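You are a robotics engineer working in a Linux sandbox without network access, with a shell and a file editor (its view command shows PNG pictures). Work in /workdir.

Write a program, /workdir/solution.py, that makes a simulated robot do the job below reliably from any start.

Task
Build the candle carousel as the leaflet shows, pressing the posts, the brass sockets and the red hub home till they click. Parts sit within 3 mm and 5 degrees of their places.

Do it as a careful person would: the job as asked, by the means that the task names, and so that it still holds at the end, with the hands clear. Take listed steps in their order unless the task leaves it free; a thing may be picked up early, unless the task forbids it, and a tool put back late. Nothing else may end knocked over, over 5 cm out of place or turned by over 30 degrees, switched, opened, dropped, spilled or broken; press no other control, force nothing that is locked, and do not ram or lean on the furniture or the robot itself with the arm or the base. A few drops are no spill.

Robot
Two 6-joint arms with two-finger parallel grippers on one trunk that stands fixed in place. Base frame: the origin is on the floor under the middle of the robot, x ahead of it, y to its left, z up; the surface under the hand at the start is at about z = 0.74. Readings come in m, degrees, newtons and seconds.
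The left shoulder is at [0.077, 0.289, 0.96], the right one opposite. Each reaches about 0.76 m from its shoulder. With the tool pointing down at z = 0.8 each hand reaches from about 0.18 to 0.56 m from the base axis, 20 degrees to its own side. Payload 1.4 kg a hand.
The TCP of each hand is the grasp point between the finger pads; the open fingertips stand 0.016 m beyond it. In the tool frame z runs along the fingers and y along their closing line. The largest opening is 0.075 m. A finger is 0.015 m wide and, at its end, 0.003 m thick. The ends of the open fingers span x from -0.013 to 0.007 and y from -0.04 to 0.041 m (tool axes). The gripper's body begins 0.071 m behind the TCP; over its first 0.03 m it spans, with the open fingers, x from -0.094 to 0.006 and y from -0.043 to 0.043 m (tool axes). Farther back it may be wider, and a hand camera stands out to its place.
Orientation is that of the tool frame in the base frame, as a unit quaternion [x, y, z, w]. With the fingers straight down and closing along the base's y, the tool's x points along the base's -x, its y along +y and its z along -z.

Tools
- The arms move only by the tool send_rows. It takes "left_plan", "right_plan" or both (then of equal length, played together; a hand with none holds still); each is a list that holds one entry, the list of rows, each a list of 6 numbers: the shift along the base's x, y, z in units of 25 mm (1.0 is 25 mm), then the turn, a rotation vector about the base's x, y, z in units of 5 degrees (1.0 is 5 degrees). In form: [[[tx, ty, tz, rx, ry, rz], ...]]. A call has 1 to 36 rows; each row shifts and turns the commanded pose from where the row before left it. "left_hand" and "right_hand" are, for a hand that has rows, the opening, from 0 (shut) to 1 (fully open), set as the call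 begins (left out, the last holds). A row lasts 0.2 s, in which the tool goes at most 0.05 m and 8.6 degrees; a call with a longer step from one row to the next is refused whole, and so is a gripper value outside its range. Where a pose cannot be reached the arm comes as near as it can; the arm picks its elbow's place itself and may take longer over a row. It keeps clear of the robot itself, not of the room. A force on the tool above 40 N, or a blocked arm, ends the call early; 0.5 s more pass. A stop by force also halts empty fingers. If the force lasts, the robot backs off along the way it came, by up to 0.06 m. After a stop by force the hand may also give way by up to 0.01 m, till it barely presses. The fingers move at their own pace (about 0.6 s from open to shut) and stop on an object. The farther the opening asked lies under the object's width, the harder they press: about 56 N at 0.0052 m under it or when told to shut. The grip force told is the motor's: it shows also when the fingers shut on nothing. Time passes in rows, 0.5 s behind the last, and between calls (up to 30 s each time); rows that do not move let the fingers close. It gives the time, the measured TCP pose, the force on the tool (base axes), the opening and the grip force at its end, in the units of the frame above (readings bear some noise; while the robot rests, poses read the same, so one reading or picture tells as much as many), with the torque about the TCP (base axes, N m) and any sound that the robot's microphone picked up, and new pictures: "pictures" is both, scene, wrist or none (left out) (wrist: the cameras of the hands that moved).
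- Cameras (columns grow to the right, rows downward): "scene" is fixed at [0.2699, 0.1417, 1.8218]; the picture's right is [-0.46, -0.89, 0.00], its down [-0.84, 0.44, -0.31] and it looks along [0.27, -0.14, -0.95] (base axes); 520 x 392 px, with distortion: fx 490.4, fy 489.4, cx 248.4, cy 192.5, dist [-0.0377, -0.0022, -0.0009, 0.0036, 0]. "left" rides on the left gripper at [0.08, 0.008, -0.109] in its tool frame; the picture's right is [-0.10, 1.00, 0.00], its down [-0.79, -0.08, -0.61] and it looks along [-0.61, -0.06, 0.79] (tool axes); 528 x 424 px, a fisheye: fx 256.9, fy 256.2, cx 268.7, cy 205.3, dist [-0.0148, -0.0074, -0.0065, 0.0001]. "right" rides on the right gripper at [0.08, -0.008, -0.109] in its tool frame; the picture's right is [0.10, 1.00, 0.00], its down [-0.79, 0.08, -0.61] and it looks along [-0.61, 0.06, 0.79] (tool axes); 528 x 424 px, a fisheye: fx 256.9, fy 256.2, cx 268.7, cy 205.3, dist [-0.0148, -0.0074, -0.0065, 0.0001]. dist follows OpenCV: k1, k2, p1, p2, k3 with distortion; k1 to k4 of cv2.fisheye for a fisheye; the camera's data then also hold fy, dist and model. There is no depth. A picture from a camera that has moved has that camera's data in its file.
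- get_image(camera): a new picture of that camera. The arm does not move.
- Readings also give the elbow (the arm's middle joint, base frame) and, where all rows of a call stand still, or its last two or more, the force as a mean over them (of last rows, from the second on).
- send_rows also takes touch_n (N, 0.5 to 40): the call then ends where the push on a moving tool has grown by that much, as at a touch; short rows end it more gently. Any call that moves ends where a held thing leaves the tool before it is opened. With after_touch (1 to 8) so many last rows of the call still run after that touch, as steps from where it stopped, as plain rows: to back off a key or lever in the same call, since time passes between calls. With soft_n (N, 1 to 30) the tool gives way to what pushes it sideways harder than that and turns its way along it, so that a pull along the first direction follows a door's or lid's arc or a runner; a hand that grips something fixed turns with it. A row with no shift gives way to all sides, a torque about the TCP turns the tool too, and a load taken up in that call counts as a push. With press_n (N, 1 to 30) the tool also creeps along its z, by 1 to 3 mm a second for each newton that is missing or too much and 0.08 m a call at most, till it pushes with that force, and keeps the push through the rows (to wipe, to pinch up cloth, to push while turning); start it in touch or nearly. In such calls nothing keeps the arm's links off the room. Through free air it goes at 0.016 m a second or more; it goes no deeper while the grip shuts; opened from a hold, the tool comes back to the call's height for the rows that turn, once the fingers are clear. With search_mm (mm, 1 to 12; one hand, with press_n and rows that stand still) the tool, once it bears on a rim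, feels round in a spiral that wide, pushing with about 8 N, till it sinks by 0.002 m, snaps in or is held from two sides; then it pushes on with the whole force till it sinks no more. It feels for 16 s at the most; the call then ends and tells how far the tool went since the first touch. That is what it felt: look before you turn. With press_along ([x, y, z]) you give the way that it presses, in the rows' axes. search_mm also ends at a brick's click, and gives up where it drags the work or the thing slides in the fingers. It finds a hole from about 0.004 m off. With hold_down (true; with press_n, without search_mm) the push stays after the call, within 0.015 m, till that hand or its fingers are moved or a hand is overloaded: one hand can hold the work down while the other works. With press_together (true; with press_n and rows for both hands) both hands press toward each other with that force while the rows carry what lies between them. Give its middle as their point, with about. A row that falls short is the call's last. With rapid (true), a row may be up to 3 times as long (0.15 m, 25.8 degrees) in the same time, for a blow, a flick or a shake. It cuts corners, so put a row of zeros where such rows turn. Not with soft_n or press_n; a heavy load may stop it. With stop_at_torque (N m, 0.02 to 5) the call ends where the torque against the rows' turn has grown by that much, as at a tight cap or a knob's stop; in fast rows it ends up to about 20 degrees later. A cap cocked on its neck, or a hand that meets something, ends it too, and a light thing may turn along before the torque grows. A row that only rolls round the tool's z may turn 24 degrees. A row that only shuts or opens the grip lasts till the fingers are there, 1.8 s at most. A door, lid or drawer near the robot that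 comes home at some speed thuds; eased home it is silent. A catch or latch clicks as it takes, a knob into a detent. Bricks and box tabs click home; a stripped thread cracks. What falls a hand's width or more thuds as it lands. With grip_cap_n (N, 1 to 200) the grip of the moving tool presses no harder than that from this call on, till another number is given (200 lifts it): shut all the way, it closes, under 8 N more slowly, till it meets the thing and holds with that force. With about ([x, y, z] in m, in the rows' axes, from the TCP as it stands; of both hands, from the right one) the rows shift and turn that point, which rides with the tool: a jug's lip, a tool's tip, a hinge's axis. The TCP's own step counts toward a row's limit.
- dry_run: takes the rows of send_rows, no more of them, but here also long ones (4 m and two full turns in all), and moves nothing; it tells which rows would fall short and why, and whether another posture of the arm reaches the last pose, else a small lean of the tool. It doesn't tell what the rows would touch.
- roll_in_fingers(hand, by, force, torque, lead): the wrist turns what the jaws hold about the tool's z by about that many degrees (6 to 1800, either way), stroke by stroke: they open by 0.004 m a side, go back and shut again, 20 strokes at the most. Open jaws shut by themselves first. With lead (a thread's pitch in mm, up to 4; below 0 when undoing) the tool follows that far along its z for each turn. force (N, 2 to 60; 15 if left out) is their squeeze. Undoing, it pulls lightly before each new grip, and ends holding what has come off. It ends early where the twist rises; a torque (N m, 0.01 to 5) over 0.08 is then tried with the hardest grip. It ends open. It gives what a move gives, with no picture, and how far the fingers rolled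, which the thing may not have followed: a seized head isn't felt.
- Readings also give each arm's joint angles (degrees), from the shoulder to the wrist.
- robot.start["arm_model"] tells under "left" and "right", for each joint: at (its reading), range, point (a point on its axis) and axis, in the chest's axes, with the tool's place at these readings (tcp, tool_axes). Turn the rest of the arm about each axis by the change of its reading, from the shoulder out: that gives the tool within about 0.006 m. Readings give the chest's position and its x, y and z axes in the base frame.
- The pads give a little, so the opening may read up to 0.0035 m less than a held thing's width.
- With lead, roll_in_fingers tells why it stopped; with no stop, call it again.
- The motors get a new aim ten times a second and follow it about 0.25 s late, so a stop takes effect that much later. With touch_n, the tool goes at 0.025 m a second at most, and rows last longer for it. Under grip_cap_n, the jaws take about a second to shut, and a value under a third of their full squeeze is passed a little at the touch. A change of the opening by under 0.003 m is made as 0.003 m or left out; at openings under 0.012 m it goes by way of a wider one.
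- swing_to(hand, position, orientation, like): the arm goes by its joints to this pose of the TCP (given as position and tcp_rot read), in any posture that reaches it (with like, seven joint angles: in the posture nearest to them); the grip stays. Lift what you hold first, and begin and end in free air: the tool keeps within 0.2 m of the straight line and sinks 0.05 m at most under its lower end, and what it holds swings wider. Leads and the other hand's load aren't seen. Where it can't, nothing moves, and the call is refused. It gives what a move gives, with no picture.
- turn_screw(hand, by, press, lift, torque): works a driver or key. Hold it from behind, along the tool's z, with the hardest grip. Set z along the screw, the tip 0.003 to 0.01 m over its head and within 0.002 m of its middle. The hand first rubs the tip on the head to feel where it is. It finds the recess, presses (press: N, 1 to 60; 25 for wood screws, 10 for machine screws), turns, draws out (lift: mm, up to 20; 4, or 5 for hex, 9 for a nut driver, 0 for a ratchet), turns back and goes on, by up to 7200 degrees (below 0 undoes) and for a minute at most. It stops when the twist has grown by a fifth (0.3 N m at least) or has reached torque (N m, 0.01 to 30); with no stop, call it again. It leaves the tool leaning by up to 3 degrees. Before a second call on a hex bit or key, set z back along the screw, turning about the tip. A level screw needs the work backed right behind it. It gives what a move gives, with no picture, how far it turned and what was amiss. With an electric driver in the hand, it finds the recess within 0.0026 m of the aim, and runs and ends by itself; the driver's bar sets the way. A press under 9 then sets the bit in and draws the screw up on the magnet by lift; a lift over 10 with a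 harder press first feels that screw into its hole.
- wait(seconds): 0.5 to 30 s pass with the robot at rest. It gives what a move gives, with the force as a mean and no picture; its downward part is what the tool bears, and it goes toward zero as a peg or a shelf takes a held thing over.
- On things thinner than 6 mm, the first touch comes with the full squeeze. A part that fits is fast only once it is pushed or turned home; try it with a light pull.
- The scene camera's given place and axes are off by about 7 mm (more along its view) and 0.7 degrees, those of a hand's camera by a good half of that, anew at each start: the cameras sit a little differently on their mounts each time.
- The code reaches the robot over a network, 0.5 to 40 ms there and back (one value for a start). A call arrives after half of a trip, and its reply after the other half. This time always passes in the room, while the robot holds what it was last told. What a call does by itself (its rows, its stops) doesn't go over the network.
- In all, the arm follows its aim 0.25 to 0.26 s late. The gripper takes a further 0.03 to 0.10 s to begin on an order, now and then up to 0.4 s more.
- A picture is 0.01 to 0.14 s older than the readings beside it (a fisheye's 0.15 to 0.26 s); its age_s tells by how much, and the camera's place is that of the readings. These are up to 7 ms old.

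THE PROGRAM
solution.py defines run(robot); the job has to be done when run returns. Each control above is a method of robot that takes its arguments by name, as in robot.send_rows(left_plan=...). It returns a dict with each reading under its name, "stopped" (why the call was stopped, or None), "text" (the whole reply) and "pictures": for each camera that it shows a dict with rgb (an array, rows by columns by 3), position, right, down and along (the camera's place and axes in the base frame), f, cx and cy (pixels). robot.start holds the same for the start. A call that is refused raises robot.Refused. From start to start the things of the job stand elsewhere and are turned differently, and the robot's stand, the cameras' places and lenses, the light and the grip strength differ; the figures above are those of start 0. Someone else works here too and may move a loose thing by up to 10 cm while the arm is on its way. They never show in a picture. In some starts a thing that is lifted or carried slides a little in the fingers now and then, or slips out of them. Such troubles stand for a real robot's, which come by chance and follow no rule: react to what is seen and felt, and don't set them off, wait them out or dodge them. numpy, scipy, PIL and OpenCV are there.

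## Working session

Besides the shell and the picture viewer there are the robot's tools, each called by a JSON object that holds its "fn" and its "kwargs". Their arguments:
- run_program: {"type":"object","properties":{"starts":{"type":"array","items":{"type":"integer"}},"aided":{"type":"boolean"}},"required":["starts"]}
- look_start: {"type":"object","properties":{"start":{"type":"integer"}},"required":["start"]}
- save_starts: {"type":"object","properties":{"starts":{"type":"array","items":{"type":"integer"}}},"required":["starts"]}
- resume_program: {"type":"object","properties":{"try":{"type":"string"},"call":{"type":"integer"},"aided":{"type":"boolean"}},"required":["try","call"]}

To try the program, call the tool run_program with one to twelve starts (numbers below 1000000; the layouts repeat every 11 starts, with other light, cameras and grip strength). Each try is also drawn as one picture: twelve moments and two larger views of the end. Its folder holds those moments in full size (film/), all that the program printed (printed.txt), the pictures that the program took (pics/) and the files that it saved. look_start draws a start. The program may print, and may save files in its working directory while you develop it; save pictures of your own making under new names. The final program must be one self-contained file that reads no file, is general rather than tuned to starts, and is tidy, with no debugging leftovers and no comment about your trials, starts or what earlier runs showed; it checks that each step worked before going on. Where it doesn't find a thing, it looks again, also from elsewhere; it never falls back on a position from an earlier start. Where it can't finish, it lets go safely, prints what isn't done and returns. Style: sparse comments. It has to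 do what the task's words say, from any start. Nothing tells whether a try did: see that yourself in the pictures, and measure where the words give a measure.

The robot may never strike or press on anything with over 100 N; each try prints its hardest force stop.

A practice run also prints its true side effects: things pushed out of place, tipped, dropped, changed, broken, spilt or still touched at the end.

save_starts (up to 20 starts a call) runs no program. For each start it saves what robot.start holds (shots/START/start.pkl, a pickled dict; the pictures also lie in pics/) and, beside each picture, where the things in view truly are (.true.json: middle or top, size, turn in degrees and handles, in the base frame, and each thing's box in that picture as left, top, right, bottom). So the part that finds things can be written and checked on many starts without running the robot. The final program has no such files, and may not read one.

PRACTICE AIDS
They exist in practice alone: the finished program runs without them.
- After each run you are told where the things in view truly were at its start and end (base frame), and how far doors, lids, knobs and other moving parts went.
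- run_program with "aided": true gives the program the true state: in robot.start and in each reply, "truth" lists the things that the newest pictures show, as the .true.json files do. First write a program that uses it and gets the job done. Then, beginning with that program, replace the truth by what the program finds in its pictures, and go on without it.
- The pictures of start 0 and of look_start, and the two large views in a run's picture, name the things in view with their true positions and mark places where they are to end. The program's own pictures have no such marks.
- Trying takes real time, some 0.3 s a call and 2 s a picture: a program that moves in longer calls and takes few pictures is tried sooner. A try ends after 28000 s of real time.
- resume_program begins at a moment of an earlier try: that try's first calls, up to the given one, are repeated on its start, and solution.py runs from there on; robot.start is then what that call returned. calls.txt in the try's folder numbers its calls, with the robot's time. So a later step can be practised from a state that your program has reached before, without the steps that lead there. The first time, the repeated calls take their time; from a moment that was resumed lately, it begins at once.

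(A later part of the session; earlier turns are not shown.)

```bash
cd /workdir; cat src/80_run.py
```

```text
# ---------------------------------------------------------------- the job

def resting(part, down):
    """The pose in which a part lies over the origin with this direction of its own pointing down."""
    down = unit(np.array(down, float))
    T = pose(turn=unit(np.cross(down, -UP) + [0, 1e-6, 0]) * np.arccos(-down[2]))
    corners = apply(T, part.corners())
    return shifted(T, -np.r_[(corners.min(0) + corners.max(0))[:2] / 2, corners[:, 2].min()])


class Job(Fitter):
    """The leaflet's steps, and what to do when one of them goes wrong."""

    def __init__(self, robot):
        super().__init__(robot)
        self.fitted = set()

    def steps(self):
        """Each part, what it goes on, and the places open to it."""
        stock, base = self.stock, self.base
        return [*[(part, base, [hole]) for part, hole in zip(stock['post'], POST_HOLES)],
                (self.turntable, base, [(0, 0, 26.6)]),
                *[(part, self.turntable, TREE_HOLES) for part in stock['tree']],
                (self.things['bar'], base, [(0, 0, 152.6)]),
                *[(part, base, [hole]) for part, hole in zip(stock['socket'], SOCKET_HOLES)],
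                *[(part, socket, [(0, 0, 5.4)]) for part, socket in zip(stock['candle'], stock['socket'])],
                (self.hub, self.turntable, [(0, 0, 153.5)]),
                *[(part, self.hub, VANE_HOLES) for part in stock['vane']]]

    def free_slots(self, part):
        """The empty places for such a part in the tray or the rack, the nearest first."""
        holder, seats = self.slots.get(part.kind, (self.table, []))
        seats = sorted(self.vacant(holder, seats, part), key=lambda s: norm((holder.pose() @ s - part.pose())[:3, 3]))
        return [(holder, seat) for seat in seats]

    def load(self, arm):
        return next((b for b in self.world.bodies if b.parent is arm and b.kind in KINDS), None)

    # -------------------------------------------------------- finding a fallen part

    def guesses(self, part, shots, middle, radius):
        """Poses on the table in which the pictures suggest that a part lies, the likeliest first."""
        region, found = middle[[0, 0, 1, 1]] + radius * np.array([-1, 1, -1, 1]), []
        for down in KINDS[part.kind].rests:
            T = resting(part, down)
            step = np.clip(0.25 / np.abs(apply(T, part.corners())[:, :2]).max(), 4, 15)
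            yaws = np.arange(0, 360, step) if abs(T[2, 2]) < 0.99 or KINDS[part.kind].turns else [0]
            found += [guess for shot in shots for guess in shot.candidates(part, T, region, yaws)]
        return [T for _, T in sorted(found, key=lambda guess: -guess[0])]

    def weigh(self, part, shots, least):
        """Fits a part to the pictures, one after the other. Tells how much they speak for it."""
        results = []
        for shot in sorted(shots, key=lambda shot: norm((shot.camera.pose() - part.pose())[:3, 3])):
            part.loosen(spread(0.7, 0.7, 0, 0))
            results += shot.match([part])
        shares, counts = np.transpose(results)
        note('guess', part.parent.kind, part.pose()[:3, 3] * 1000, part.pose()[:3, 2], shares, counts)
        middle = apply(part.pose(), part.corners().mean(0)[None])
        apart = part.parent is not self.table or self.gaps(middle, part)[0] > 0
        return (shares - least) @ np.sqrt(counts) - 0.3 if apart else -np.inf

    def discover(self, part, shots, seats, poses, least):
        """Tries these seats and these poses on the table against the pictures, and keeps the best if it is good."""
        saved, centre, tried = self.world.save(), part.corners().mean(0), []
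        for parent, nominal in seats + [(self.table, inverse(self.table.pose()) @ T) for T in poses[:40]]:
            about = pose(centre, -Rotation.from_matrix(nominal[:3, :3]).as_rotvec())
            doubt = (spread(5, 2.5, 9, 14), about) if parent is self.table else (spread(0.5, 3, 2, 3), None)
            part.put(parent, nominal, *doubt)
            tried.append((self.weigh(part, shots, least), parent is not self.table, self.world.save()))
            self.world.restore(saved)
        best = 0, saved
        for _, seated, state in sorted(tried, key=lambda t: -t[0] - 9 * t[1])[:len(seats) + 8]:
            self.world.restore(state)
            if part.kind in HOLE_PERIOD and part.pose()[2, 2] > 0.99:
                turn = max((shot.best_turn(part, HOLE_PERIOD[part.kind]) for shot in shots), key=lambda t: t[1])[0]
                part.put(part.parent, part.local() @ place(yaw=turn), spread(1, 1, 1, 4))
            doubt = spread(1, 1, 3, 3) * (not seated), pose(centre)
            part.loosen(*doubt)
            merit = self.weigh(part, shots, least - 0.06 * seated)
            if merit > best[0]:
                part.loosen(*doubt)
                best = merit, self.world.save()
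        self.world.restore(best[1])
        note('discovered', part.known, best[0], part.parent.kind, part.pose()[:3, 3] * 1000, part.pose()[:3, 2])
        return part.known

    def seek(self, part, host, holes):
        """Looks for a lost part, first from where the hands are, and checks each lead closely from three sides."""
        seats = self.free_slots(part) + [(host, s) for s in self.vacant(host, [place(*hole) for hole in holes], part)]
        last, centre, dismissed = ground(self.world, part.pose()[None, :3, 3])[0], part.corners().mean(0), []
        offsets = [None, (0, 0), (0.08, 0.1), (0.08, -0.1), (-0.08, -0.1), (-0.08, 0.1), (0, 0.24), (0, -0.24)]
        for i, offset in enumerate(offsets):
            for arm in self.arms.values() if i > 1 else ():
                self.park(arm)
            shots = self.peer_at(last + [*offset, 0], part, wide=True) if offset else [*map(self.scan, self.arms)]
            shots.append(self.scan('scene'))
            poses = [T for T in self.guesses(part, shots, last, 0.25 + 0.03 * i)
                     if all(norm(apply(T, centre) - lead) > 0.025 for lead in dismissed)]
            if self.discover(part, shots, seats, poses, 0.45):
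                lead, shots, first = apply(part.pose(), centre), [], part.pose()
                self.lose(part)
                for _ in range(3):
                    shots += self.peer_at(lead, part, shots)
                near = [(b, seat) for b, seat in seats if norm(apply(b.pose() @ seat, centre) - lead) < 0.04]
                poses = [first] + self.guesses(part, shots[:1], lead, 0.035)
                if shots and self.discover(part, shots, near, poses, 0.52):
                    return
                dismissed.append(lead)
        raise Lost(f'the {part.kind} cannot be found')

    # -------------------------------------------------------- laying a part down

    def clear_spot(self, arm, part):
        """A free place on the table that both this arm and the part's own arm reach."""
        points = np.array([(x, y, TABLE) for x in np.arange(0.32, 0.6, 0.02) for y in np.arange(-0.42, 0.43, 0.02)])
        spans = [(points - a.chain.points[0]).T for a in (arm, self.arms[KINDS[part.kind].side])]
        strain = [abs(np.hypot(*s[:2]) - 0.38) + 0.4 * np.maximum(abs(heading(s)) - 35 * DEG, 0) for s in spans]
        wanted = 0.06 + np.ptp(part.corners(), axis=0).max() / 2
        return points[(np.minimum(self.gaps(points + UP * 0.01, part), wanted) - 0.3 * np.max(strain, 0)).argmax()]

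    def rests_at(self, part, spot):
        return np.array([pose(spot, UP * yaw * DEG) @ resting(part, down)
                         for down in KINDS[part.kind].rests for yaw in range(0, 360, 30)])

    def layings(self, arm, part, grip, rests, count):
        """Postures that set a part down in or near one of these rests, and how far each is off; the least first."""
        off = np.linspace(0, 1, count) ** 2 * 130 * DEG
        T, middle = rests[RANDOM.integers(len(rests), size=count)], part.corners().mean(0)
        if not KINDS[part.kind].turns:
            T = T @ pose(turn=np.outer(RANDOM.uniform(-np.pi, np.pi, count), UP))
        T = T @ pose(middle, unit(RANDOM.standard_normal((count, 3))) * off[:, None]) @ pose(-middle)
        hand = np.vstack([arm.corners(), *[f.corners() + (0, s * (KINDS[part.kind].width / 2 + 4 * MM), 0)
                                           for f, s in zip(arm.fingers, (-1, 1))]])
        lowest, hand_lowest = apply(T, part.corners())[..., 2].min(1), apply(T @ grip, hand)[..., 2].min(1) + MM
        tools = shifted(T @ grip, np.outer(TABLE - np.minimum(lowest, hand_lowest), UP))
        k = (tools[:, 2, 2] < -0.3) & (lowest - hand_lowest < 0.012 + 0.006 * off)
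        if not k.any():
            return np.zeros((0, 6)), off[k]
        q, reach = arm.posture(tools[k])
        free = (reach > 8 * DEG) & (arm.leeway(q) > 0.012)
        return q[free], off[k][free]

    def lay(self, arm, part, rests):
        opening = arm.width + 0.01
        q = self.layings(arm, part, inverse(part.local()), rests, 3000)[0][:200]
        with left_out(part):
            q = q[arm.room(q, opening, floor=0) > 6 * MM] if len(q) else q
        if not len(q):
            raise Trouble(f'there is no room to lay the {part.kind} down')
        goal = arm.chain.forward(q[0])[0]
        self.go(arm, self.way_in(arm, [shifted(goal, UP * 0.035), goal]))
        arm.line(shifted(goal, UP * 0.015))
        arm.line(goal, 0.02, free=False)
        self.lose(part)
        arm.set_width(opening)
        arm.line(shifted(arm.pose(), UP * 0.02 - arm.pose()[:3, 2] * 0.03), 0.04)
        arm.line(shifted(arm.pose(), UP * 0.03))

    def put_down(self, arm, part):
        """Returns a held part to the tray or the rack, or else to the table."""
        for holder, seat in self.free_slots(part) if self.refusals < 4 else ():
            seat = self.aim(arm, part, holder, seat)
            if seat is not None:
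                return self.insert(arm, part, holder, seat)
        self.lay(arm, part, self.rests_at(part, self.clear_spot(arm, part))[:12])

    def turn_over(self, part, goals):
        """Picks a fallen part up any way it can be had, and lays it so that it can be gripped for one of the goals."""
        kind = KINDS[part.kind]
        own, grips, held = self.arms[kind.side], *lying_grips(kind)[:2]
        grips = grips[np.max([self.rate(own, part, T, held, kind.depth + 0.015, True)[0] for T in goals], 0) > 2 * MM]
        coming, held, liking = grips_for(kind, range(-180, 180, 15), range(-180, 180, 15), (0, 4))
        for arm in (own, own.other) if len(grips) else ():
            merit, spots = self.rate(arm, part, part.pose(), coming, 0.03, span=180)
            k = np.argsort(-np.minimum(merit, 4 * MM) - liking)[:60]
            k = k[merit[k] > max(min(merit.max(), 4 * MM) - 3 * MM, -3 * MM)]
            if len(k):
                rests = self.rests_at(part, self.clear_spot(arm, part))
                rooms = np.array([min(self.rate(own, part, T, grips, 0.03, span=180)[0].max(), 4 * MM) for T in rests])
                rests = rests[rooms >= rooms.max() - MM]
                off = [self.layings(arm, part, grip, rests, 400)[1].min(initial=np.pi) for grip in held[k]]
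                i = k[np.argmin(np.array(off) - 100 * (np.minimum(merit, 4 * MM) + liking)[k])]
                note('turn over', arm.side, merit[i] * 1000, len(rests), rooms.max() * 1000, min(off) / DEG)
                self.take(arm, part, inverse(part.pose()) @ spots[i] @ coming[i])
                return self.lay(arm, part, rests)
        raise Trouble(f'the {part.kind} lies where it cannot be gripped')

    # -------------------------------------------------------- one step

    def fetch(self, arm, part, goal):
        """Takes a part in a grip that suits its goal, or else brings it to where such a grip can be had."""
        press, slots = KINDS[part.kind].press, self.free_slots(part)
        grip, room = self.plan(arm, part, goal, press)
        by_way_of = None
        for holder, seat in slots:
            if room < 2 * MM:
                with supposed(part, holder, seat):
                    onward = self.plan(arm, part, goal, press)[1]
                other_grip, there = self.plan(arm, part, holder.pose() @ seat) if onward > room + 2 * MM else (None, -1)
                if min(onward, there) > room + 2 * MM:
                    grip, room, by_way_of = other_grip, min(onward, there), (holder, seat)
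        if room < -MM and part.parent is self.table:
            return self.turn_over(part, [goal] + [holder.pose() @ seat for holder, seat in slots[:1]])
        if room < -5 * MM:
            raise NoRoom(f'there is no room to fit the {part.kind}')
        self.take(arm, part, grip)
        seat = by_way_of and self.aim(arm, part, *by_way_of)
        if seat is not None:
            self.insert(arm, part, by_way_of[0], seat)

    def fit_part(self, index):
        for turn in range(7):
            part, host, holes = self.steps()[index]
            arm = self.arms[KINDS[part.kind].side]
            if not part.known:
                self.seek(part, host, holes)
            if self.sits(part, host, holes):
                return self.fitted.add(part)
            if part.parent is arm and self.refusals < 2:
                seat = self.aim(arm, part, host, self.present(arm, part, host, holes))
                if seat is not None:
                    self.insert(arm, part, host, seat)
                    continue
            if part.parent in self.arms.values():
                self.put_down(part.parent, part)
                continue
            self.draw_base()
            seat = self.present(arm, part, host, holes)
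            if part.parent is host and KINDS[part.kind].press and turn != 4:
                self.press_again(arm, part, host, seat)
                continue
            try:
                self.fetch(arm, part, host.pose() @ seat)
            except NoRoom:
                # Another part of the kind goes first, which frees a place to move this one to.
                queue = self.stock.get(part.kind, [part])
                at = queue.index(part)
                if at + 1 == len(queue) or queue[at + 1] in self.fitted:
                    raise
                queue.insert(at + 1 + turn, queue.pop(at))
        raise Trouble(f'the {part.kind} does not get into its place')

    def recover(self):
        """Gets the hands clear after a mishap and learns anew where everything is."""
        for arm in self.arms.values():
            arm.send(arm.idle(arm.q)[None])
            part = self.load(arm)
            if part and arm.width < 0.4 * KINDS[part.kind].width:
                self.lose(part)
            if arm.gripping and not self.load(arm):
                arm.set_width(arm.width + 0.016)
        for name in self.cameras:
            self.scan(name)
        for arm in self.arms.values():
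            arm.withdraw()
        self.survey()

    def persist(self, action, *args):
        for attempts_left in range(9, -1, -1):
            try:
                if attempts_left < 9:
                    self.recover()
                return action(*args)
            except (Trouble, ValueError) as trouble:
                note('TROUBLE', trouble, *[f.name for f in __import__('traceback').extract_tb(trouble.__traceback__)][-3:])
                if not attempts_left or isinstance(trouble, Lost):
                    raise Trouble(trouble) from trouble

    def inspect(self):
        """Looks the carousel over from both sides and above, and forgets the loose parts that are not seen there."""
        views = []
        for arm, way in ((self.arms['left'], 1), (self.arms['right'], -1)):
            over = shifted(tool_turn(-way * 50 * DEG, 25 * DEG), self.base.pose()[:3, 3] + UP * 0.2)
            self.view(arm, [shifted(over, np.array([-0.8, way, 0]) * away) for away in (0.15, 0.18, 0.21)])
        for name in self.cameras:
            self.look(name, self.base)
            views.append(self.shares)
        for part in [p for p in self.fitted if p.kind in ('tree', 'candle', 'vane')]:
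            shares = [view[part] for view in views if part in view]
            if shares and max(shares) < min(0.16 * len(shares), 0.3):
                self.fitted.remove(part)
                self.lose(part)

    def undone(self):
        return [index for index, (part, _, _) in enumerate(self.steps()) if part not in self.fitted]

    def build(self):
        if self.missing:
            self.persist(self.park, self.arms['left'])
            self.persist(self.survey, 6)
        for _ in range(2):
            for index in self.undone():
                self.persist(self.fit_part, index)
            self.persist(self.inspect)
            if not self.undone():
                return

    def clear_away(self):
        """Lets go of whatever the hands hold and takes them out of the way."""
        for arm in self.arms.values():
            with suppress(Trouble):
                self.persist(lambda: self.load(arm) and self.put_down(arm, self.load(arm)))
            with suppress(Trouble):
                if arm.gripping:
                    arm.set_width(arm.width + 0.016)
                self.persist(self.park, arm)


def run(robot):
    job = Job(robot)
    try:
        job.build()
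    except Trouble as trouble:
        print('Gave up:', trouble)
    job.clear_away()
    undone = [job.steps()[index][0].kind for index in job.undone()]
    print('Not fitted: ' + ', '.join(undone) if undone else 'The carousel is built.')
```

```bash
cd /workdir; cat src/60_bench.py src/20_parts.py
```

```text
# ---------------------------------------------------------------- the bench

class Kind:
    """How a part is gripped and fitted, in mm.

    `grips` lie on its middle line, and the pads stay `back` from them. `gates` are the heights over its seat at which
    it enters a hole, `rests` the directions in its own frame that may point down when it lies loose."""

    def __init__(self, side, width, grips, tip, gates, rests=(), press=False, turns=None, lever=0, back=0):
        self.side, self.width, self.grips, self.tip = side, width * MM, grips, tip * MM
        self.gates, self.depth, self.rests = np.array(gates) * MM, gates[0] * MM, rests
        self.press, self.turns, self.lever, self.back = press, turns, lever * MM, back * MM
        self.opening = min(self.width + 0.016, FULL_WIDTH)


KINDS = {
    'pin': Kind('right', 5, [(0, 0, 17, 0)], 0, [0]),
    'post': Kind('right', 15, [(0, 0, z, 0) for z in (75, 90)], -13.3, [13.3], [(1, 0, 0)], press=True),
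    'turntable': Kind('left', 7, [(0, 0, z, 0) for z in (80, 95, 110)], 0, [23], [-UP, (1, 0, 0.31)]),
    'tree': Kind('right', 23.8, [(0, 0, 14.5, 0)], -7.5, [7.5], [(1, 0, 0.16)]),
    'bar': Kind('right', 26, [(0, y, 6, 90) for y in (-26, -11)], 0, [44, 16.2], [-UP, (1, 0, 0)],
                turns=(0, 180), lever=78, back=6.5),
    'socket': Kind('right', 20.8, [(0, 0, 18, 0)], -10.6, [10.6], [(1, 0, 0.2), (1, 0, -1), UP, -UP], press=True),
    'candle': Kind('right', 14, [(0, 0, z, 0) for z in (40, 50)], 0, [15], [(1, 0, 0), -UP]),
    'hub': Kind('left', 58, [(0, 0, 13, 0)], 0, [16], [-UP, UP, (1, 0, 0)], press=True),
    'vane': Kind('left', 10, [(x, 0, 6, 0) for x in (25, 19)], -17, [17],
                 [(0.18, 0.63, -0.75), (0.1, -0.62, 0.77), (-0.14, 0.99, -0.06)], turns=(0,), lever=15, back=6.5),
}
# Things are sought here first (x and y ranges in m, turns in degrees), and then all over the table.
USUAL_AREA = {'base': (0.3, 0.66, -0.22, 0.14), 'tray': (0.4, 0.7, -0.52, -0.18), 'rack': (0.18, 0.55, 0.08, 0.42),
              'turntable': (0.38, 0.72, 0.0, 0.36), 'hub': (0.36, 0.7, 0.12, 0.47), 'bar': (0.24, 0.56, -0.48, -0.1)}
WHOLE_TABLE = (0.18, 0.8, -0.6, 0.6)
USUAL_TURNS = {'tray': np.arange(-42, 43, 3), 'rack': np.arange(-51, 52, 3), 'bar': np.arange(-90, 90, 5)}
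HOLE_PERIOD = {'base': 360, 'turntable': 120, 'hub': 60}
VIEWS = [('right', 0.33, -0.25, 10, 25), ('left', 0.33, 0.25, -10, 25), ('right', 0.43, -0.36, -10, 25),
         ('left', 0.43, 0.27, 10, 25), ('right', 0.40, -0.13, 40, 15), ('left', 0.40, 0.14, -40, 15),
         ('right', 0.28, -0.36, -25, 5), ('left', 0.27, 0.32, 25, 5)]
SLIDE = np.array([1.5 * MM, 0.25 * MM, 1.5 * MM, 0.6 * DEG, 2 * DEG, 0.6 * DEG])
U = np.array([1e3, 1e3, 1e3, 57.3, 57.3, 57.3])


def overhang(part, grips):
    """How far the pads' middle lies over the part's top. A push squeezes out a part that is held by the fingertips."""
    return apply(grips, PAD[None])[..., 0, 2] - part.corners()[:, 2].max()


def note(*words):
    pass


class Bench:
    """The arms, the cameras and the kit, and the looking that keeps them known."""

    def __init__(self, robot):
        self.robot, world, shapes = robot, World(), kit_shapes()
        self.world, self.shares, self.thorough = world, {}, False
        self.arms = {side: Arm(world, side, robot) for side in ('left', 'right')}
        self.arms['left'].other, self.arms['right'].other = self.arms['right'], self.arms['left']
        scene = Body(world, 'camera', (), None, camera_pose(robot.start['pictures']['scene']), spread(6, 10, 0.7, 0.7))
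        self.cameras = {'scene': scene, **{side: arm.camera for side, arm in self.arms.items()}}
        self.table = Body(world, 'table', (), None, pose((0.5, 0, TABLE)), spread(0, 1.5, 0.1, 0))
        Body(world, 'trunk', [box(None, (100, 172), (-520, 520), (740, 835))])
        self.fence = Body(world, 'fence', [box(None, (700, 900), (-700, 600), (740, 1020)),
                                           box(None, (400, 900), (-900, -545), (740, 835))])
        self.things = {kind: Body(world, kind, shapes[kind], self.table, sd=np.zeros(6)) for kind in USUAL_AREA}
        self.missing = list(self.things.values())
        for thing in self.missing:
            thing.known = False
        self.base, self.turntable, self.hub = (self.things[k] for k in ('base', 'turntable', 'hub'))
        self.pin = Body(world, 'pin', shapes['pin'], self.base, place(z=26), np.zeros(6))
        self.stock = {kind: [Body(world, kind, shapes[kind], self.things['tray'], place(*p), spread(0.4, 0.3, 0.7, 0))
                             for p in places] for kind, places in TRAY_PLACES.items()}
        droop = pose(turn=(0, 2 * DEG, 0))
        self.stock['vane'] = [Body(world, 'vane', shapes['vane'], self.things['rack'], place(*p) @ droop,
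                                   spread(0.4, 0.3, 0.7, 1)) for p in RACK_PLACES]
        self.slots = {kind: (parts[0].parent, [part.nominal for part in parts]) for kind, parts in self.stock.items()}

    def level(self, T):
        """The pose on the table, in the table's frame, that lies under T."""
        T = inverse(self.table.pose()) @ T
        return pose((*T[:2, 3], 0), UP * heading(T[:3, 0]))

    def root(self, body):
        while body.parent is not self.table and body.parent not in self.arms.values():
            body = body.parent
        return body

    def stands(self, body):
        """Whether this is one of the larger things, upright on the table."""
        upright, height = body.local()[2, 2:]
        return body.kind in USUAL_AREA and body.parent is self.table and upright > 0.99 and height < 0.006

    def lose(self, part):
        """Forgets a part, all but the place where it was last."""
        part.put(self.table, inverse(self.table.pose()) @ part.pose(), np.zeros(6))
        part.known = False

    def slide(self, part, scale=1.0):
        """Allows for a held part's having slid between the pads."""
        part.loosen(SLIDE * scale, inverse(part.local()) @ pose(PAD))

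    def shot(self, name):
        return Shot(self.cameras[name], self.robot.get_image(camera=name)['pictures'][name])

    def fit(self, shot, bodies):
        """Matches a group. Gives the share of its outlines that was found (None if out of view) and each body's."""
        saved, shares, quality = self.world.save(), {}, None
        while bodies:
            result = shot.match(bodies)
            note('fit', shot, bodies, result)
            shares.update({b: share for b, (share, count) in zip(bodies, result) if count > 10})
            total = sum(count for _, count in result)
            if quality is None and total > 12:
                quality = sum(share * count for share, count in result) / total - 0.05 * max(shot.surprise - 6, 0)
            bad = [b for b in bodies if shares.get(b, 1) < 0.35]
            if total > 12 and quality >= 0.35 and not bad:
                break
            self.world.restore(saved)
            if total <= 12 or quality < 0.35:
                break
            bodies = [b for b in bodies if b not in bad]
        return quality, shares

    def mishaps(self, shot, thing, quality, shares):
        """Sets the state, turn by turn, to what may have befallen a thing."""
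        rotor, viewer = self.turntable, shot.camera.parent
        if thing.parent is not self.table:
            self.slide(thing, np.array([3, 1, 3, 1, 4, 1]))
            yield
            held, down = thing.local(), -thing.parent.pose()[2, :3]
            sunk = [shifted(held, down * depth * MM) for depth in (8, 16, 24, 32, 42, -8)]
            swung = [pose(PAD, (0, angle * DEG, 0)) @ pose(-PAD) @ held for angle in (15, -15, 30, -30, 50, -50)]
            for T in [T for T in sunk if overhang(thing, inverse(T)) < 8 * MM] + (swung if quality < 0.55 else []):
                thing.put(thing.parent, T, np.zeros(6))
                self.slide(thing, np.array([3, 2, 3, 2, 4, 2]))
                yield
            return
        if viewer and viewer.other.gripping and not viewer.gripping:
            # The working camera has just seen the thing, so it is rather the watching arm that is off.
            self.world.P[viewer.scatter, viewer.scatter] += (0.8 * DEG) ** 2
            yield
        thing.loosen(spread(7, 0, 0, 3))
        if rotor.parent is thing:
            rotor.loosen(spread(0, 0, 0, 8))
        yield
        if rotor.parent is thing and any(share < 0.5 for body, share in shares.items() if body.rides_on(rotor)):
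            shot.match([b for b in thing.group() if not b.rides_on(rotor)])
            turn = shot.best_turn(self.hub if self.hub.parent is rotor else rotor, 360)[0]
            rotor.put(thing, rotor.local() @ place(yaw=turn), spread(0.3, 0.3, 0.5, 4))
            yield

    def track(self, shot, thing, seeking=True):
        """Follows a thing, also if it has shifted. Gives the share of it that was seen; None if it is out of view."""
        def merit(quality, shares):
            return (quality or 0) + 0.2 * min(shares.values(), default=0)

        # The holding hand's own camera sees a part far better than the others do.
        held, own = thing.parent is not self.table, thing.parent is shot.camera.parent
        good, before = 0.85 if own else 0.76, self.world.save()
        best = self.fit(shot, thing.group())
        if best[0] is not None and merit(*best) < good:
            state, least = self.world.save(), 0.9 if held and (best[0] > 0.45 or not own) else 0.55
            self.world.restore(before)
            for _ in self.mishaps(shot, thing, *best):
                other = self.fit(shot, thing.group())
                if merit(*other) > max(merit(*best) + 0.1, least):
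                    note('shifted', thing.kind, best[0], other[0])
                    best, state = other, self.world.save()
                self.world.restore(before)
                if merit(*best) > good:
                    break
            self.world.restore(state)
        if seeking and best[0] is not None and best[0] < 0.45 and self.stands(thing):
            found = self.find(shot, thing)
            if found:
                return found
        self.shares.update(best[1])
        return best[0]

    def leads(self, shot, thing):
        """Poses worth trying for a thing: where such things stand, or around where it last stood."""
        last, bare = thing.pose(), len(thing.group()) <= 2
        region, turns = USUAL_AREA[thing.kind], USUAL_TURNS.get(thing.kind, [0])
        if self.thorough:
            region, turns = WHOLE_TABLE, np.arange(-180, 180, 4) if thing.kind in USUAL_TURNS else turns
        if thing.known:
            region = last[[0, 0, 1, 1], 3] + [-0.14, 0.14, -0.14, 0.14]
            turns = [heading(last[:3, 0]) / DEG] if thing.kind in HOLE_PERIOD else turns
        spots = [T for score, T in shot.candidates(thing, np.eye(4), region, turns) if score > 0.35]
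        if thing.kind not in HOLE_PERIOD:
            return spots
        if not bare:
            return [T @ place(yaw=yaw) for yaw in sorted(range(-60, 61, 10), key=abs) for T in spots + [last]]
        leads = []
        for T in spots:
            with supposed(thing, self.table, self.level(T)):
                thing.loosen(spread(6, 0.2, 0.1, 4))
                shot.match([thing])
                turn, dark = shot.best_turn(thing, HOLE_PERIOD[thing.kind])
                if dark > 0.4:
                    leads.append(thing.pose() @ place(yaw=turn))
        return leads

    def find(self, shot, thing):
        """Seeks a thing in a picture. Gives the share of it that was seen, or None."""
        saved, rotor = self.world.save(), self.turntable
        best = None, {}, saved
        for T in self.leads(shot, thing):
            thing.put(self.table, self.level(T), spread(6, 0.2, 0.1, 4))
            quality, shares = self.fit(shot, [b for b in thing.group() if not b.parent.rides_on(rotor)])
            note('find', thing.kind, T[:3, 3], quality, list(shares.values()))
            if (quality or 0) > (best[0] or 0.6) and min(shares.get(thing, 1), np.median([*shares.values()])) > 0.5:
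                best = quality, shares, self.world.save()
            self.world.restore(saved)
            if (best[0] or 0) > 0.7:
                break
        self.world.restore(best[2])
        self.shares.update(best[1])
        self.missing = [t for t in self.missing if t is not thing or not best[0]]
        return best[0]

    def look(self, name, *wanted):
        """Takes a picture and matches the wanted bodies in it; `shares` then tells how well each was seen."""
        shot, self.shares = self.shot(name), {}
        for root in dict.fromkeys(self.root(b) for b in wanted):
            before = root.pose()
            quality = self.track(shot, root)
            if quality is not None and quality < 0.35 and (root.parent is self.table or root.parent.side == name):
                if self.stands(root):
                    self.missing.append(root)
                elif root.parent is self.table:
                    self.lose(root)
                raise Trouble(f'the {root.kind} is not where it was')
            if root.parent is self.table and norm(root.pose()[:3, 3] - before[:3, 3]) > 0.015:
                root.loosen(spread(10, 0, 0, 3))
                raise Trouble(f'the {root.kind} has moved')

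    def glance(self, name, *wanted):
        """Like `look`, for a camera whose view may be poor: what it does not make out is left as it was."""
        shot, self.shares = self.shot(name), {}
        for root in dict.fromkeys(self.root(b) for b in wanted):
            self.track(shot, root, seeking=False)

    def scan(self, name):
        """Follows all things on the table in one picture, and seeks the missing ones."""
        shot, self.shares = self.shot(name), {}
        for thing in sorted(self.things.values(), key=lambda t: t in self.missing):
            if thing in self.missing:
                across = np.mean(USUAL_AREA[thing.kind][2:]) * {'left': -1, 'right': 1, 'scene': 0}[name]
                if thing.known or self.thorough or across < 0.08:
                    self.find(shot, thing)
            elif thing.known and thing.parent is self.table:
                self.track(shot, thing)
        return shot

    def view(self, arm, tools, gap=ROOMY):
        """Takes the hand to the first of these poses that has room, if there is one."""
        q, reach = arm.posture(np.array(tools))
        q = q[(reach > 0) & (arm.room(q, cap=0.08) > gap)]
        if len(q):
            self.go(arm, q[:1])
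        return len(q) > 0

    def survey(self, least=0):
        """Looks over the table from above until all that stands on it is known."""
        for i, (side, x, y, yaw, pitch) in enumerate(VIEWS):
            if i >= least and not self.missing:
                return
            tools = [shifted(tool_turn(yaw * DEG, pitch * DEG), (x, y, z)) for z in (0.96, 1, 1.04)]
            if self.view(self.arms[side], tools, 0.07 if self.missing and not least else ROOMY):
                self.scan(side)
        if self.missing:
            for arm in self.arms.values():
                self.park(arm)
            self.scan('scene')
        if self.missing:
            self.thorough = True
            raise Trouble('not found: ' + ', '.join(t.kind for t in self.missing))

    def park(self, arm):
        way = 1 if arm.side == 'left' else -1
        q = arm.posture(shifted(tool_turn(way * 0.5, 0.1), (0.24, way * 0.43, 0.98)))[0]
        if np.abs(q - arm.true_joints()).max() > 0.1:
            arm.travel(q)

    def go(self, arm, postures):
        """Travels to the first of these postures, with the other arm clear of them all."""
        if arm.crowded(postures):
            self.park(arm.other)
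        try:
            arm.travel(postures[0])
        except NoWay:
            self.park(arm.other)
            arm.travel(postures[0])

    def outlooks(self, arm, marks, liking, postures, part):
        """Postures in which a hand's camera sees the marks, clear of the other arm's coming postures; and their merits.

        `liking` rates the lines of sight, given their directions and lengths."""
        n, middle, other, mount = 2500, marks.mean(0), arm.other, arm.camera.local()
        bearing = heading(middle - arm.chain.points[0])
        T = tool_turn(bearing + RANDOM.uniform(-1.3, 1.3, n), RANDOM.uniform(-0.1, 1.35, n))
        ray = unit(np.c_[RANDOM.uniform(-0.55, 0.1, n), RANDOM.uniform(-0.9, 0.9, n), np.ones(n)])
        T[:, :3, 3] = middle - apply(T, (mount[:3, 3] + ray * RANDOM.uniform(0.15, 0.34, (n, 1)))[:, None])[:, 0]
        T[0] = arm.pose()
        eyes = (T @ mount)[:, :3, 3]
        uv, seen = project(self.robot.start['pictures'][arm.side], apply(inverse(T @ mount), marks))
        merit = liking(unit(middle - eyes), norm(middle - eyes, axis=1)) * seen.all(1)
        merit *= ramp(norm(uv.mean(1) - [265, 190], axis=1), 330, 120) * ramp(uv[..., 1].min(1), 20, 70)
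        merit[0] *= 1.25
        order = np.argsort(-merit)[:1200]
        q, reach = arm.posture(T[order])
        k = np.flatnonzero((reach > 6 * DEG) & (q[:, 2] > 32 * DEG))[:400]
        order, q = order[k], q[k]
        merit[order] *= 0.7 + 0.3 * ramp(q[:, 2], 32 * DEG, 48 * DEG)
        now = other.q
        for posture in [other.true_joints(), *postures]:
            other.q = posture - other.error(posture)
            free = arm.clearance(q, cap=0.04) > np.where(order, 0.036, 0.031) if len(q) else []
            order, q = order[free], q[free]
        with left_out(arm, part):
            hidden = np.array([trace(self.world, other.camera, eyes[i], marks)[0].mean() for i in order[:60]])
        other.q = now
        return [(value, arm, posture) for value, posture in zip(merit[order[:60]] * (1 - hidden) ** 2, q)]

    def take_outlook(self, outlooks):
        """Moves a hand to the best of these outlooks that it gets to, and gives its arm."""
        for _, arm, q in sorted(outlooks, key=lambda outlook: -outlook[0])[:3]:
            note('outlook', arm.side, _, len(outlooks))
            with suppress(NoWay):
                if np.abs(q - arm.true_joints()).max() > 0.5 * DEG:
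                    arm.travel(q)
                return arm

    def watch(self, arm, marks, part, postures):
        """Sets the idle arm to see the marks across the working camera's line of sight in the last of its postures."""
        own = unit(marks.mean(0) - (arm.other.chain.forward(postures[-1])[0] @ arm.other.camera.local())[:3, 3])

        def liking(sight, length):
            slope = ramp(-sight[:, 2], 0.05, 0.3) * ramp(-sight[:, 2], 0.95, 0.5)
            return slope * norm(np.cross(sight, own), axis=1) / (length + 0.1)

        watching = self.take_outlook(self.outlooks(arm, marks, liking, postures, part))
        if not watching:
            self.park(arm)
        return watching

    def peer_at(self, point, part, earlier=(), wide=False):
        """Takes a picture of a point with either hand: from above, or else across the earlier lines of sight."""
        def liking(sight, length):
            lines = [unit(point - shot.camera.pose()[:3, 3]) for shot in earlier]
            across = [ramp(norm(np.cross(sight, line), axis=1), 0, 0.85) for line in lines]
            slope = np.min(across, 0) * ramp(-sight[:, 2], 0.15, 0.4) if earlier else ramp(-sight[:, 2], 0.3, 1)
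            return slope * (ramp(length, 0.1, 0.26) if wide else 1 / length)

        marks = point + np.array([(0, 0, 8), (10, 0, 3), (-10, 0, 3), (0, 10, 3), (0, -10, 3)]) * MM
        arm = self.take_outlook([outlook for arm in self.arms.values() if norm(point - arm.chain.points[0]) < 0.8
                                 for outlook in self.outlooks(arm, marks, liking, [], part)])
        return [self.scan(arm.side).still()] if arm else []
# ---------------------------------------------------------------- the kit, in mm

BASE_TOP = 22
POST_HOLES = [(0, 78, BASE_TOP, 0), (0, -78, BASE_TOP, 0)]
SOCKET_HOLES = [polar(90, a, BASE_TOP + 0.4) for a in (0, 125, -125)]
TREE_HOLES = [polar(37.1, a, 10.4) for a in (0, 120, 240)]
VANE_HOLES = [polar(19, a, 24) for a in range(0, 360, 60)]
TRAY_PLACES = {'post': [(26, y, 20) for y in (50, 100)], 'candle': [(26, y, 6.4) for y in (0, -50, -100)],
               'tree': [(-26, y, 20) for y in (125, 75, 25)], 'socket': [(-26, y, 20) for y in (-25, -75, -125)]}
RACK_PLACES = [(0, 45 * (i - 2.5), 26.2) for i in range(6)]


def vane_solids():
    c, s = np.cos(35 * DEG), np.sin(35 * DEG)
    blade = [(x, side * w * c - t * s, 6 + side * w * s + t * c)
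             for x, w in ((36, 9), (87, 21.7), (96.5, 18.7), (101.5, 8)) for side in (-1, 1) for t in (-1.4, 1.4)]
    return [box('wood', (-4.2, 42.2), (-5, 5), (0, 12)), Block('wood', blade), box('wood', (-4, 4), (-4, 4), (-17, 0))]


def kit_shapes():
    """Each part's origin lies on its axis, where it comes to rest on the part beneath it."""
    return {
        'base': [disc('wood', 112, BASE_TOP, 0.5), Lathe('brass', [(8.8, BASE_TOP), (8.8, 25.8)]),
                 *[Hole(h, 5.25) for h in POST_HOLES], *[Hole(h, 4.1) for h in SOCKET_HOLES]],
        'pin': [Lathe(None, [(2.5, 0), (2.5, 20), (0.8, 24)])],
        'tray': [box('wood', (-46, 46), (-145, 145), (0, 20), 4.5, 0.6)],
        'rack': [box('wood', (-48.5, 9.5), (-135, 135), (0, 26), 4.5, 0.8)],
        'post': [Lathe('wood', [(3.6, -13.3), (4.85, -11.8), (4.85, 0)]),
                 Lathe('wood', [(9.3, 0), (9.3, 12), (7.3, 15.2), (9.5, 22), (7.45, 30.3), (7.45, 121), (8.2, 122.6),
                                (8.2, 130.8)]),
                 Lathe('wood', [(3.85, 130.8), (3.85, 143.3), (2, 147)])],
        'turntable': [Lathe('rim', [(51.5, 0), (52, 0.5), (52, 6)]), Lathe('white', [(52, 10), (52, 10.4)]),
                      Lathe('wood', [(9.8, 10.4), (9.8, 30.2), (6.9, 34.2)]),
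                      Lathe('wood', [(3.5, 34.2), (3.5, 166.5), (1.4, 169.6)]), *[Hole(h, 4.4) for h in TREE_HOLES]],
        'tree': [Lathe('wood', [(2.9, -7.5), (4, -6.3), (4, 0), (6.35, 0), (6.35, 6.3)]),
                 Lathe('green', [(11.7, 6.3), (11.7, 15.1), (7.5, 20.9), (9.2, 22.7), (9.2, 30), (5.5, 36),
                                 (6.8, 37.7), (6.8, 42.1), (0.3, 54.5)])],
        'bar': [box('red', (-13, 13), (-94.5, 94.5), (0, 12), 6, 1), Hole((0, 0, 12, 0), 5),
                *[Hole((0, y, 12, 0), 4.4) for y in (-78, 78)]],
        'socket': [Lathe('brass', [(2.8, -10.6), (3.75, -9.3), (3.75, 0)]),
                   Lathe('brass', [(13.5, 0), (13.5, 3.8), (10.25, 3.8), (10.25, 19.3)]), Hole((0, 0, 19.3, 0), 7.5)],
        'candle': [Lathe('red', [(6.9, 0), (6.9, 61.1), (2, 68.4)]), Lathe(None, [(0.7, 68), (0.7, 71)])],
        'hub': [disc('red', 29, 24, 0.8), *[Hole(h, 4.4, 4) for h in VANE_HOLES]],
        'vane': vane_solids(),
    }


# Slices of a finger: z, x of its far edge, y of its inner and outer face.
FINGER = [(16, -8, 0, 3), (-3, -20, 0, 6.5), (-25, -37, 1, 12), (-42, -54, 2, 17), (-62, -94, 3, 24), (-71, -94, 3, 24)]


def finger_solids(side):
    return [Block(None, [(x, side * y, z) for z, far, *ys in FINGER[i:j] for x in (far, 7) for y in ys])
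            for i, j in ((0, 2), (1, 4), (3, 6))]


def hand_solids(camera):
    x, y, z = camera / MM
    return [box(None, (-94, 6), (-43, 43), (-101, -71)), Lathe(None, [(32, -190), (32, -101)], (-44, 0)),
            Block(None, [(x + a, y + b, z + c) for a, c in ((-11, -8), (11, 8), (25, -10), (3, -26))
                         for b in (-13, 13)]),
            Block(None, [(a, b + y * (a > 0), c + d) for a, c in ((-14, -135), (x + 8, z - 10))
                         for b in (-8, 8) for d in (-8, 8)])]
```

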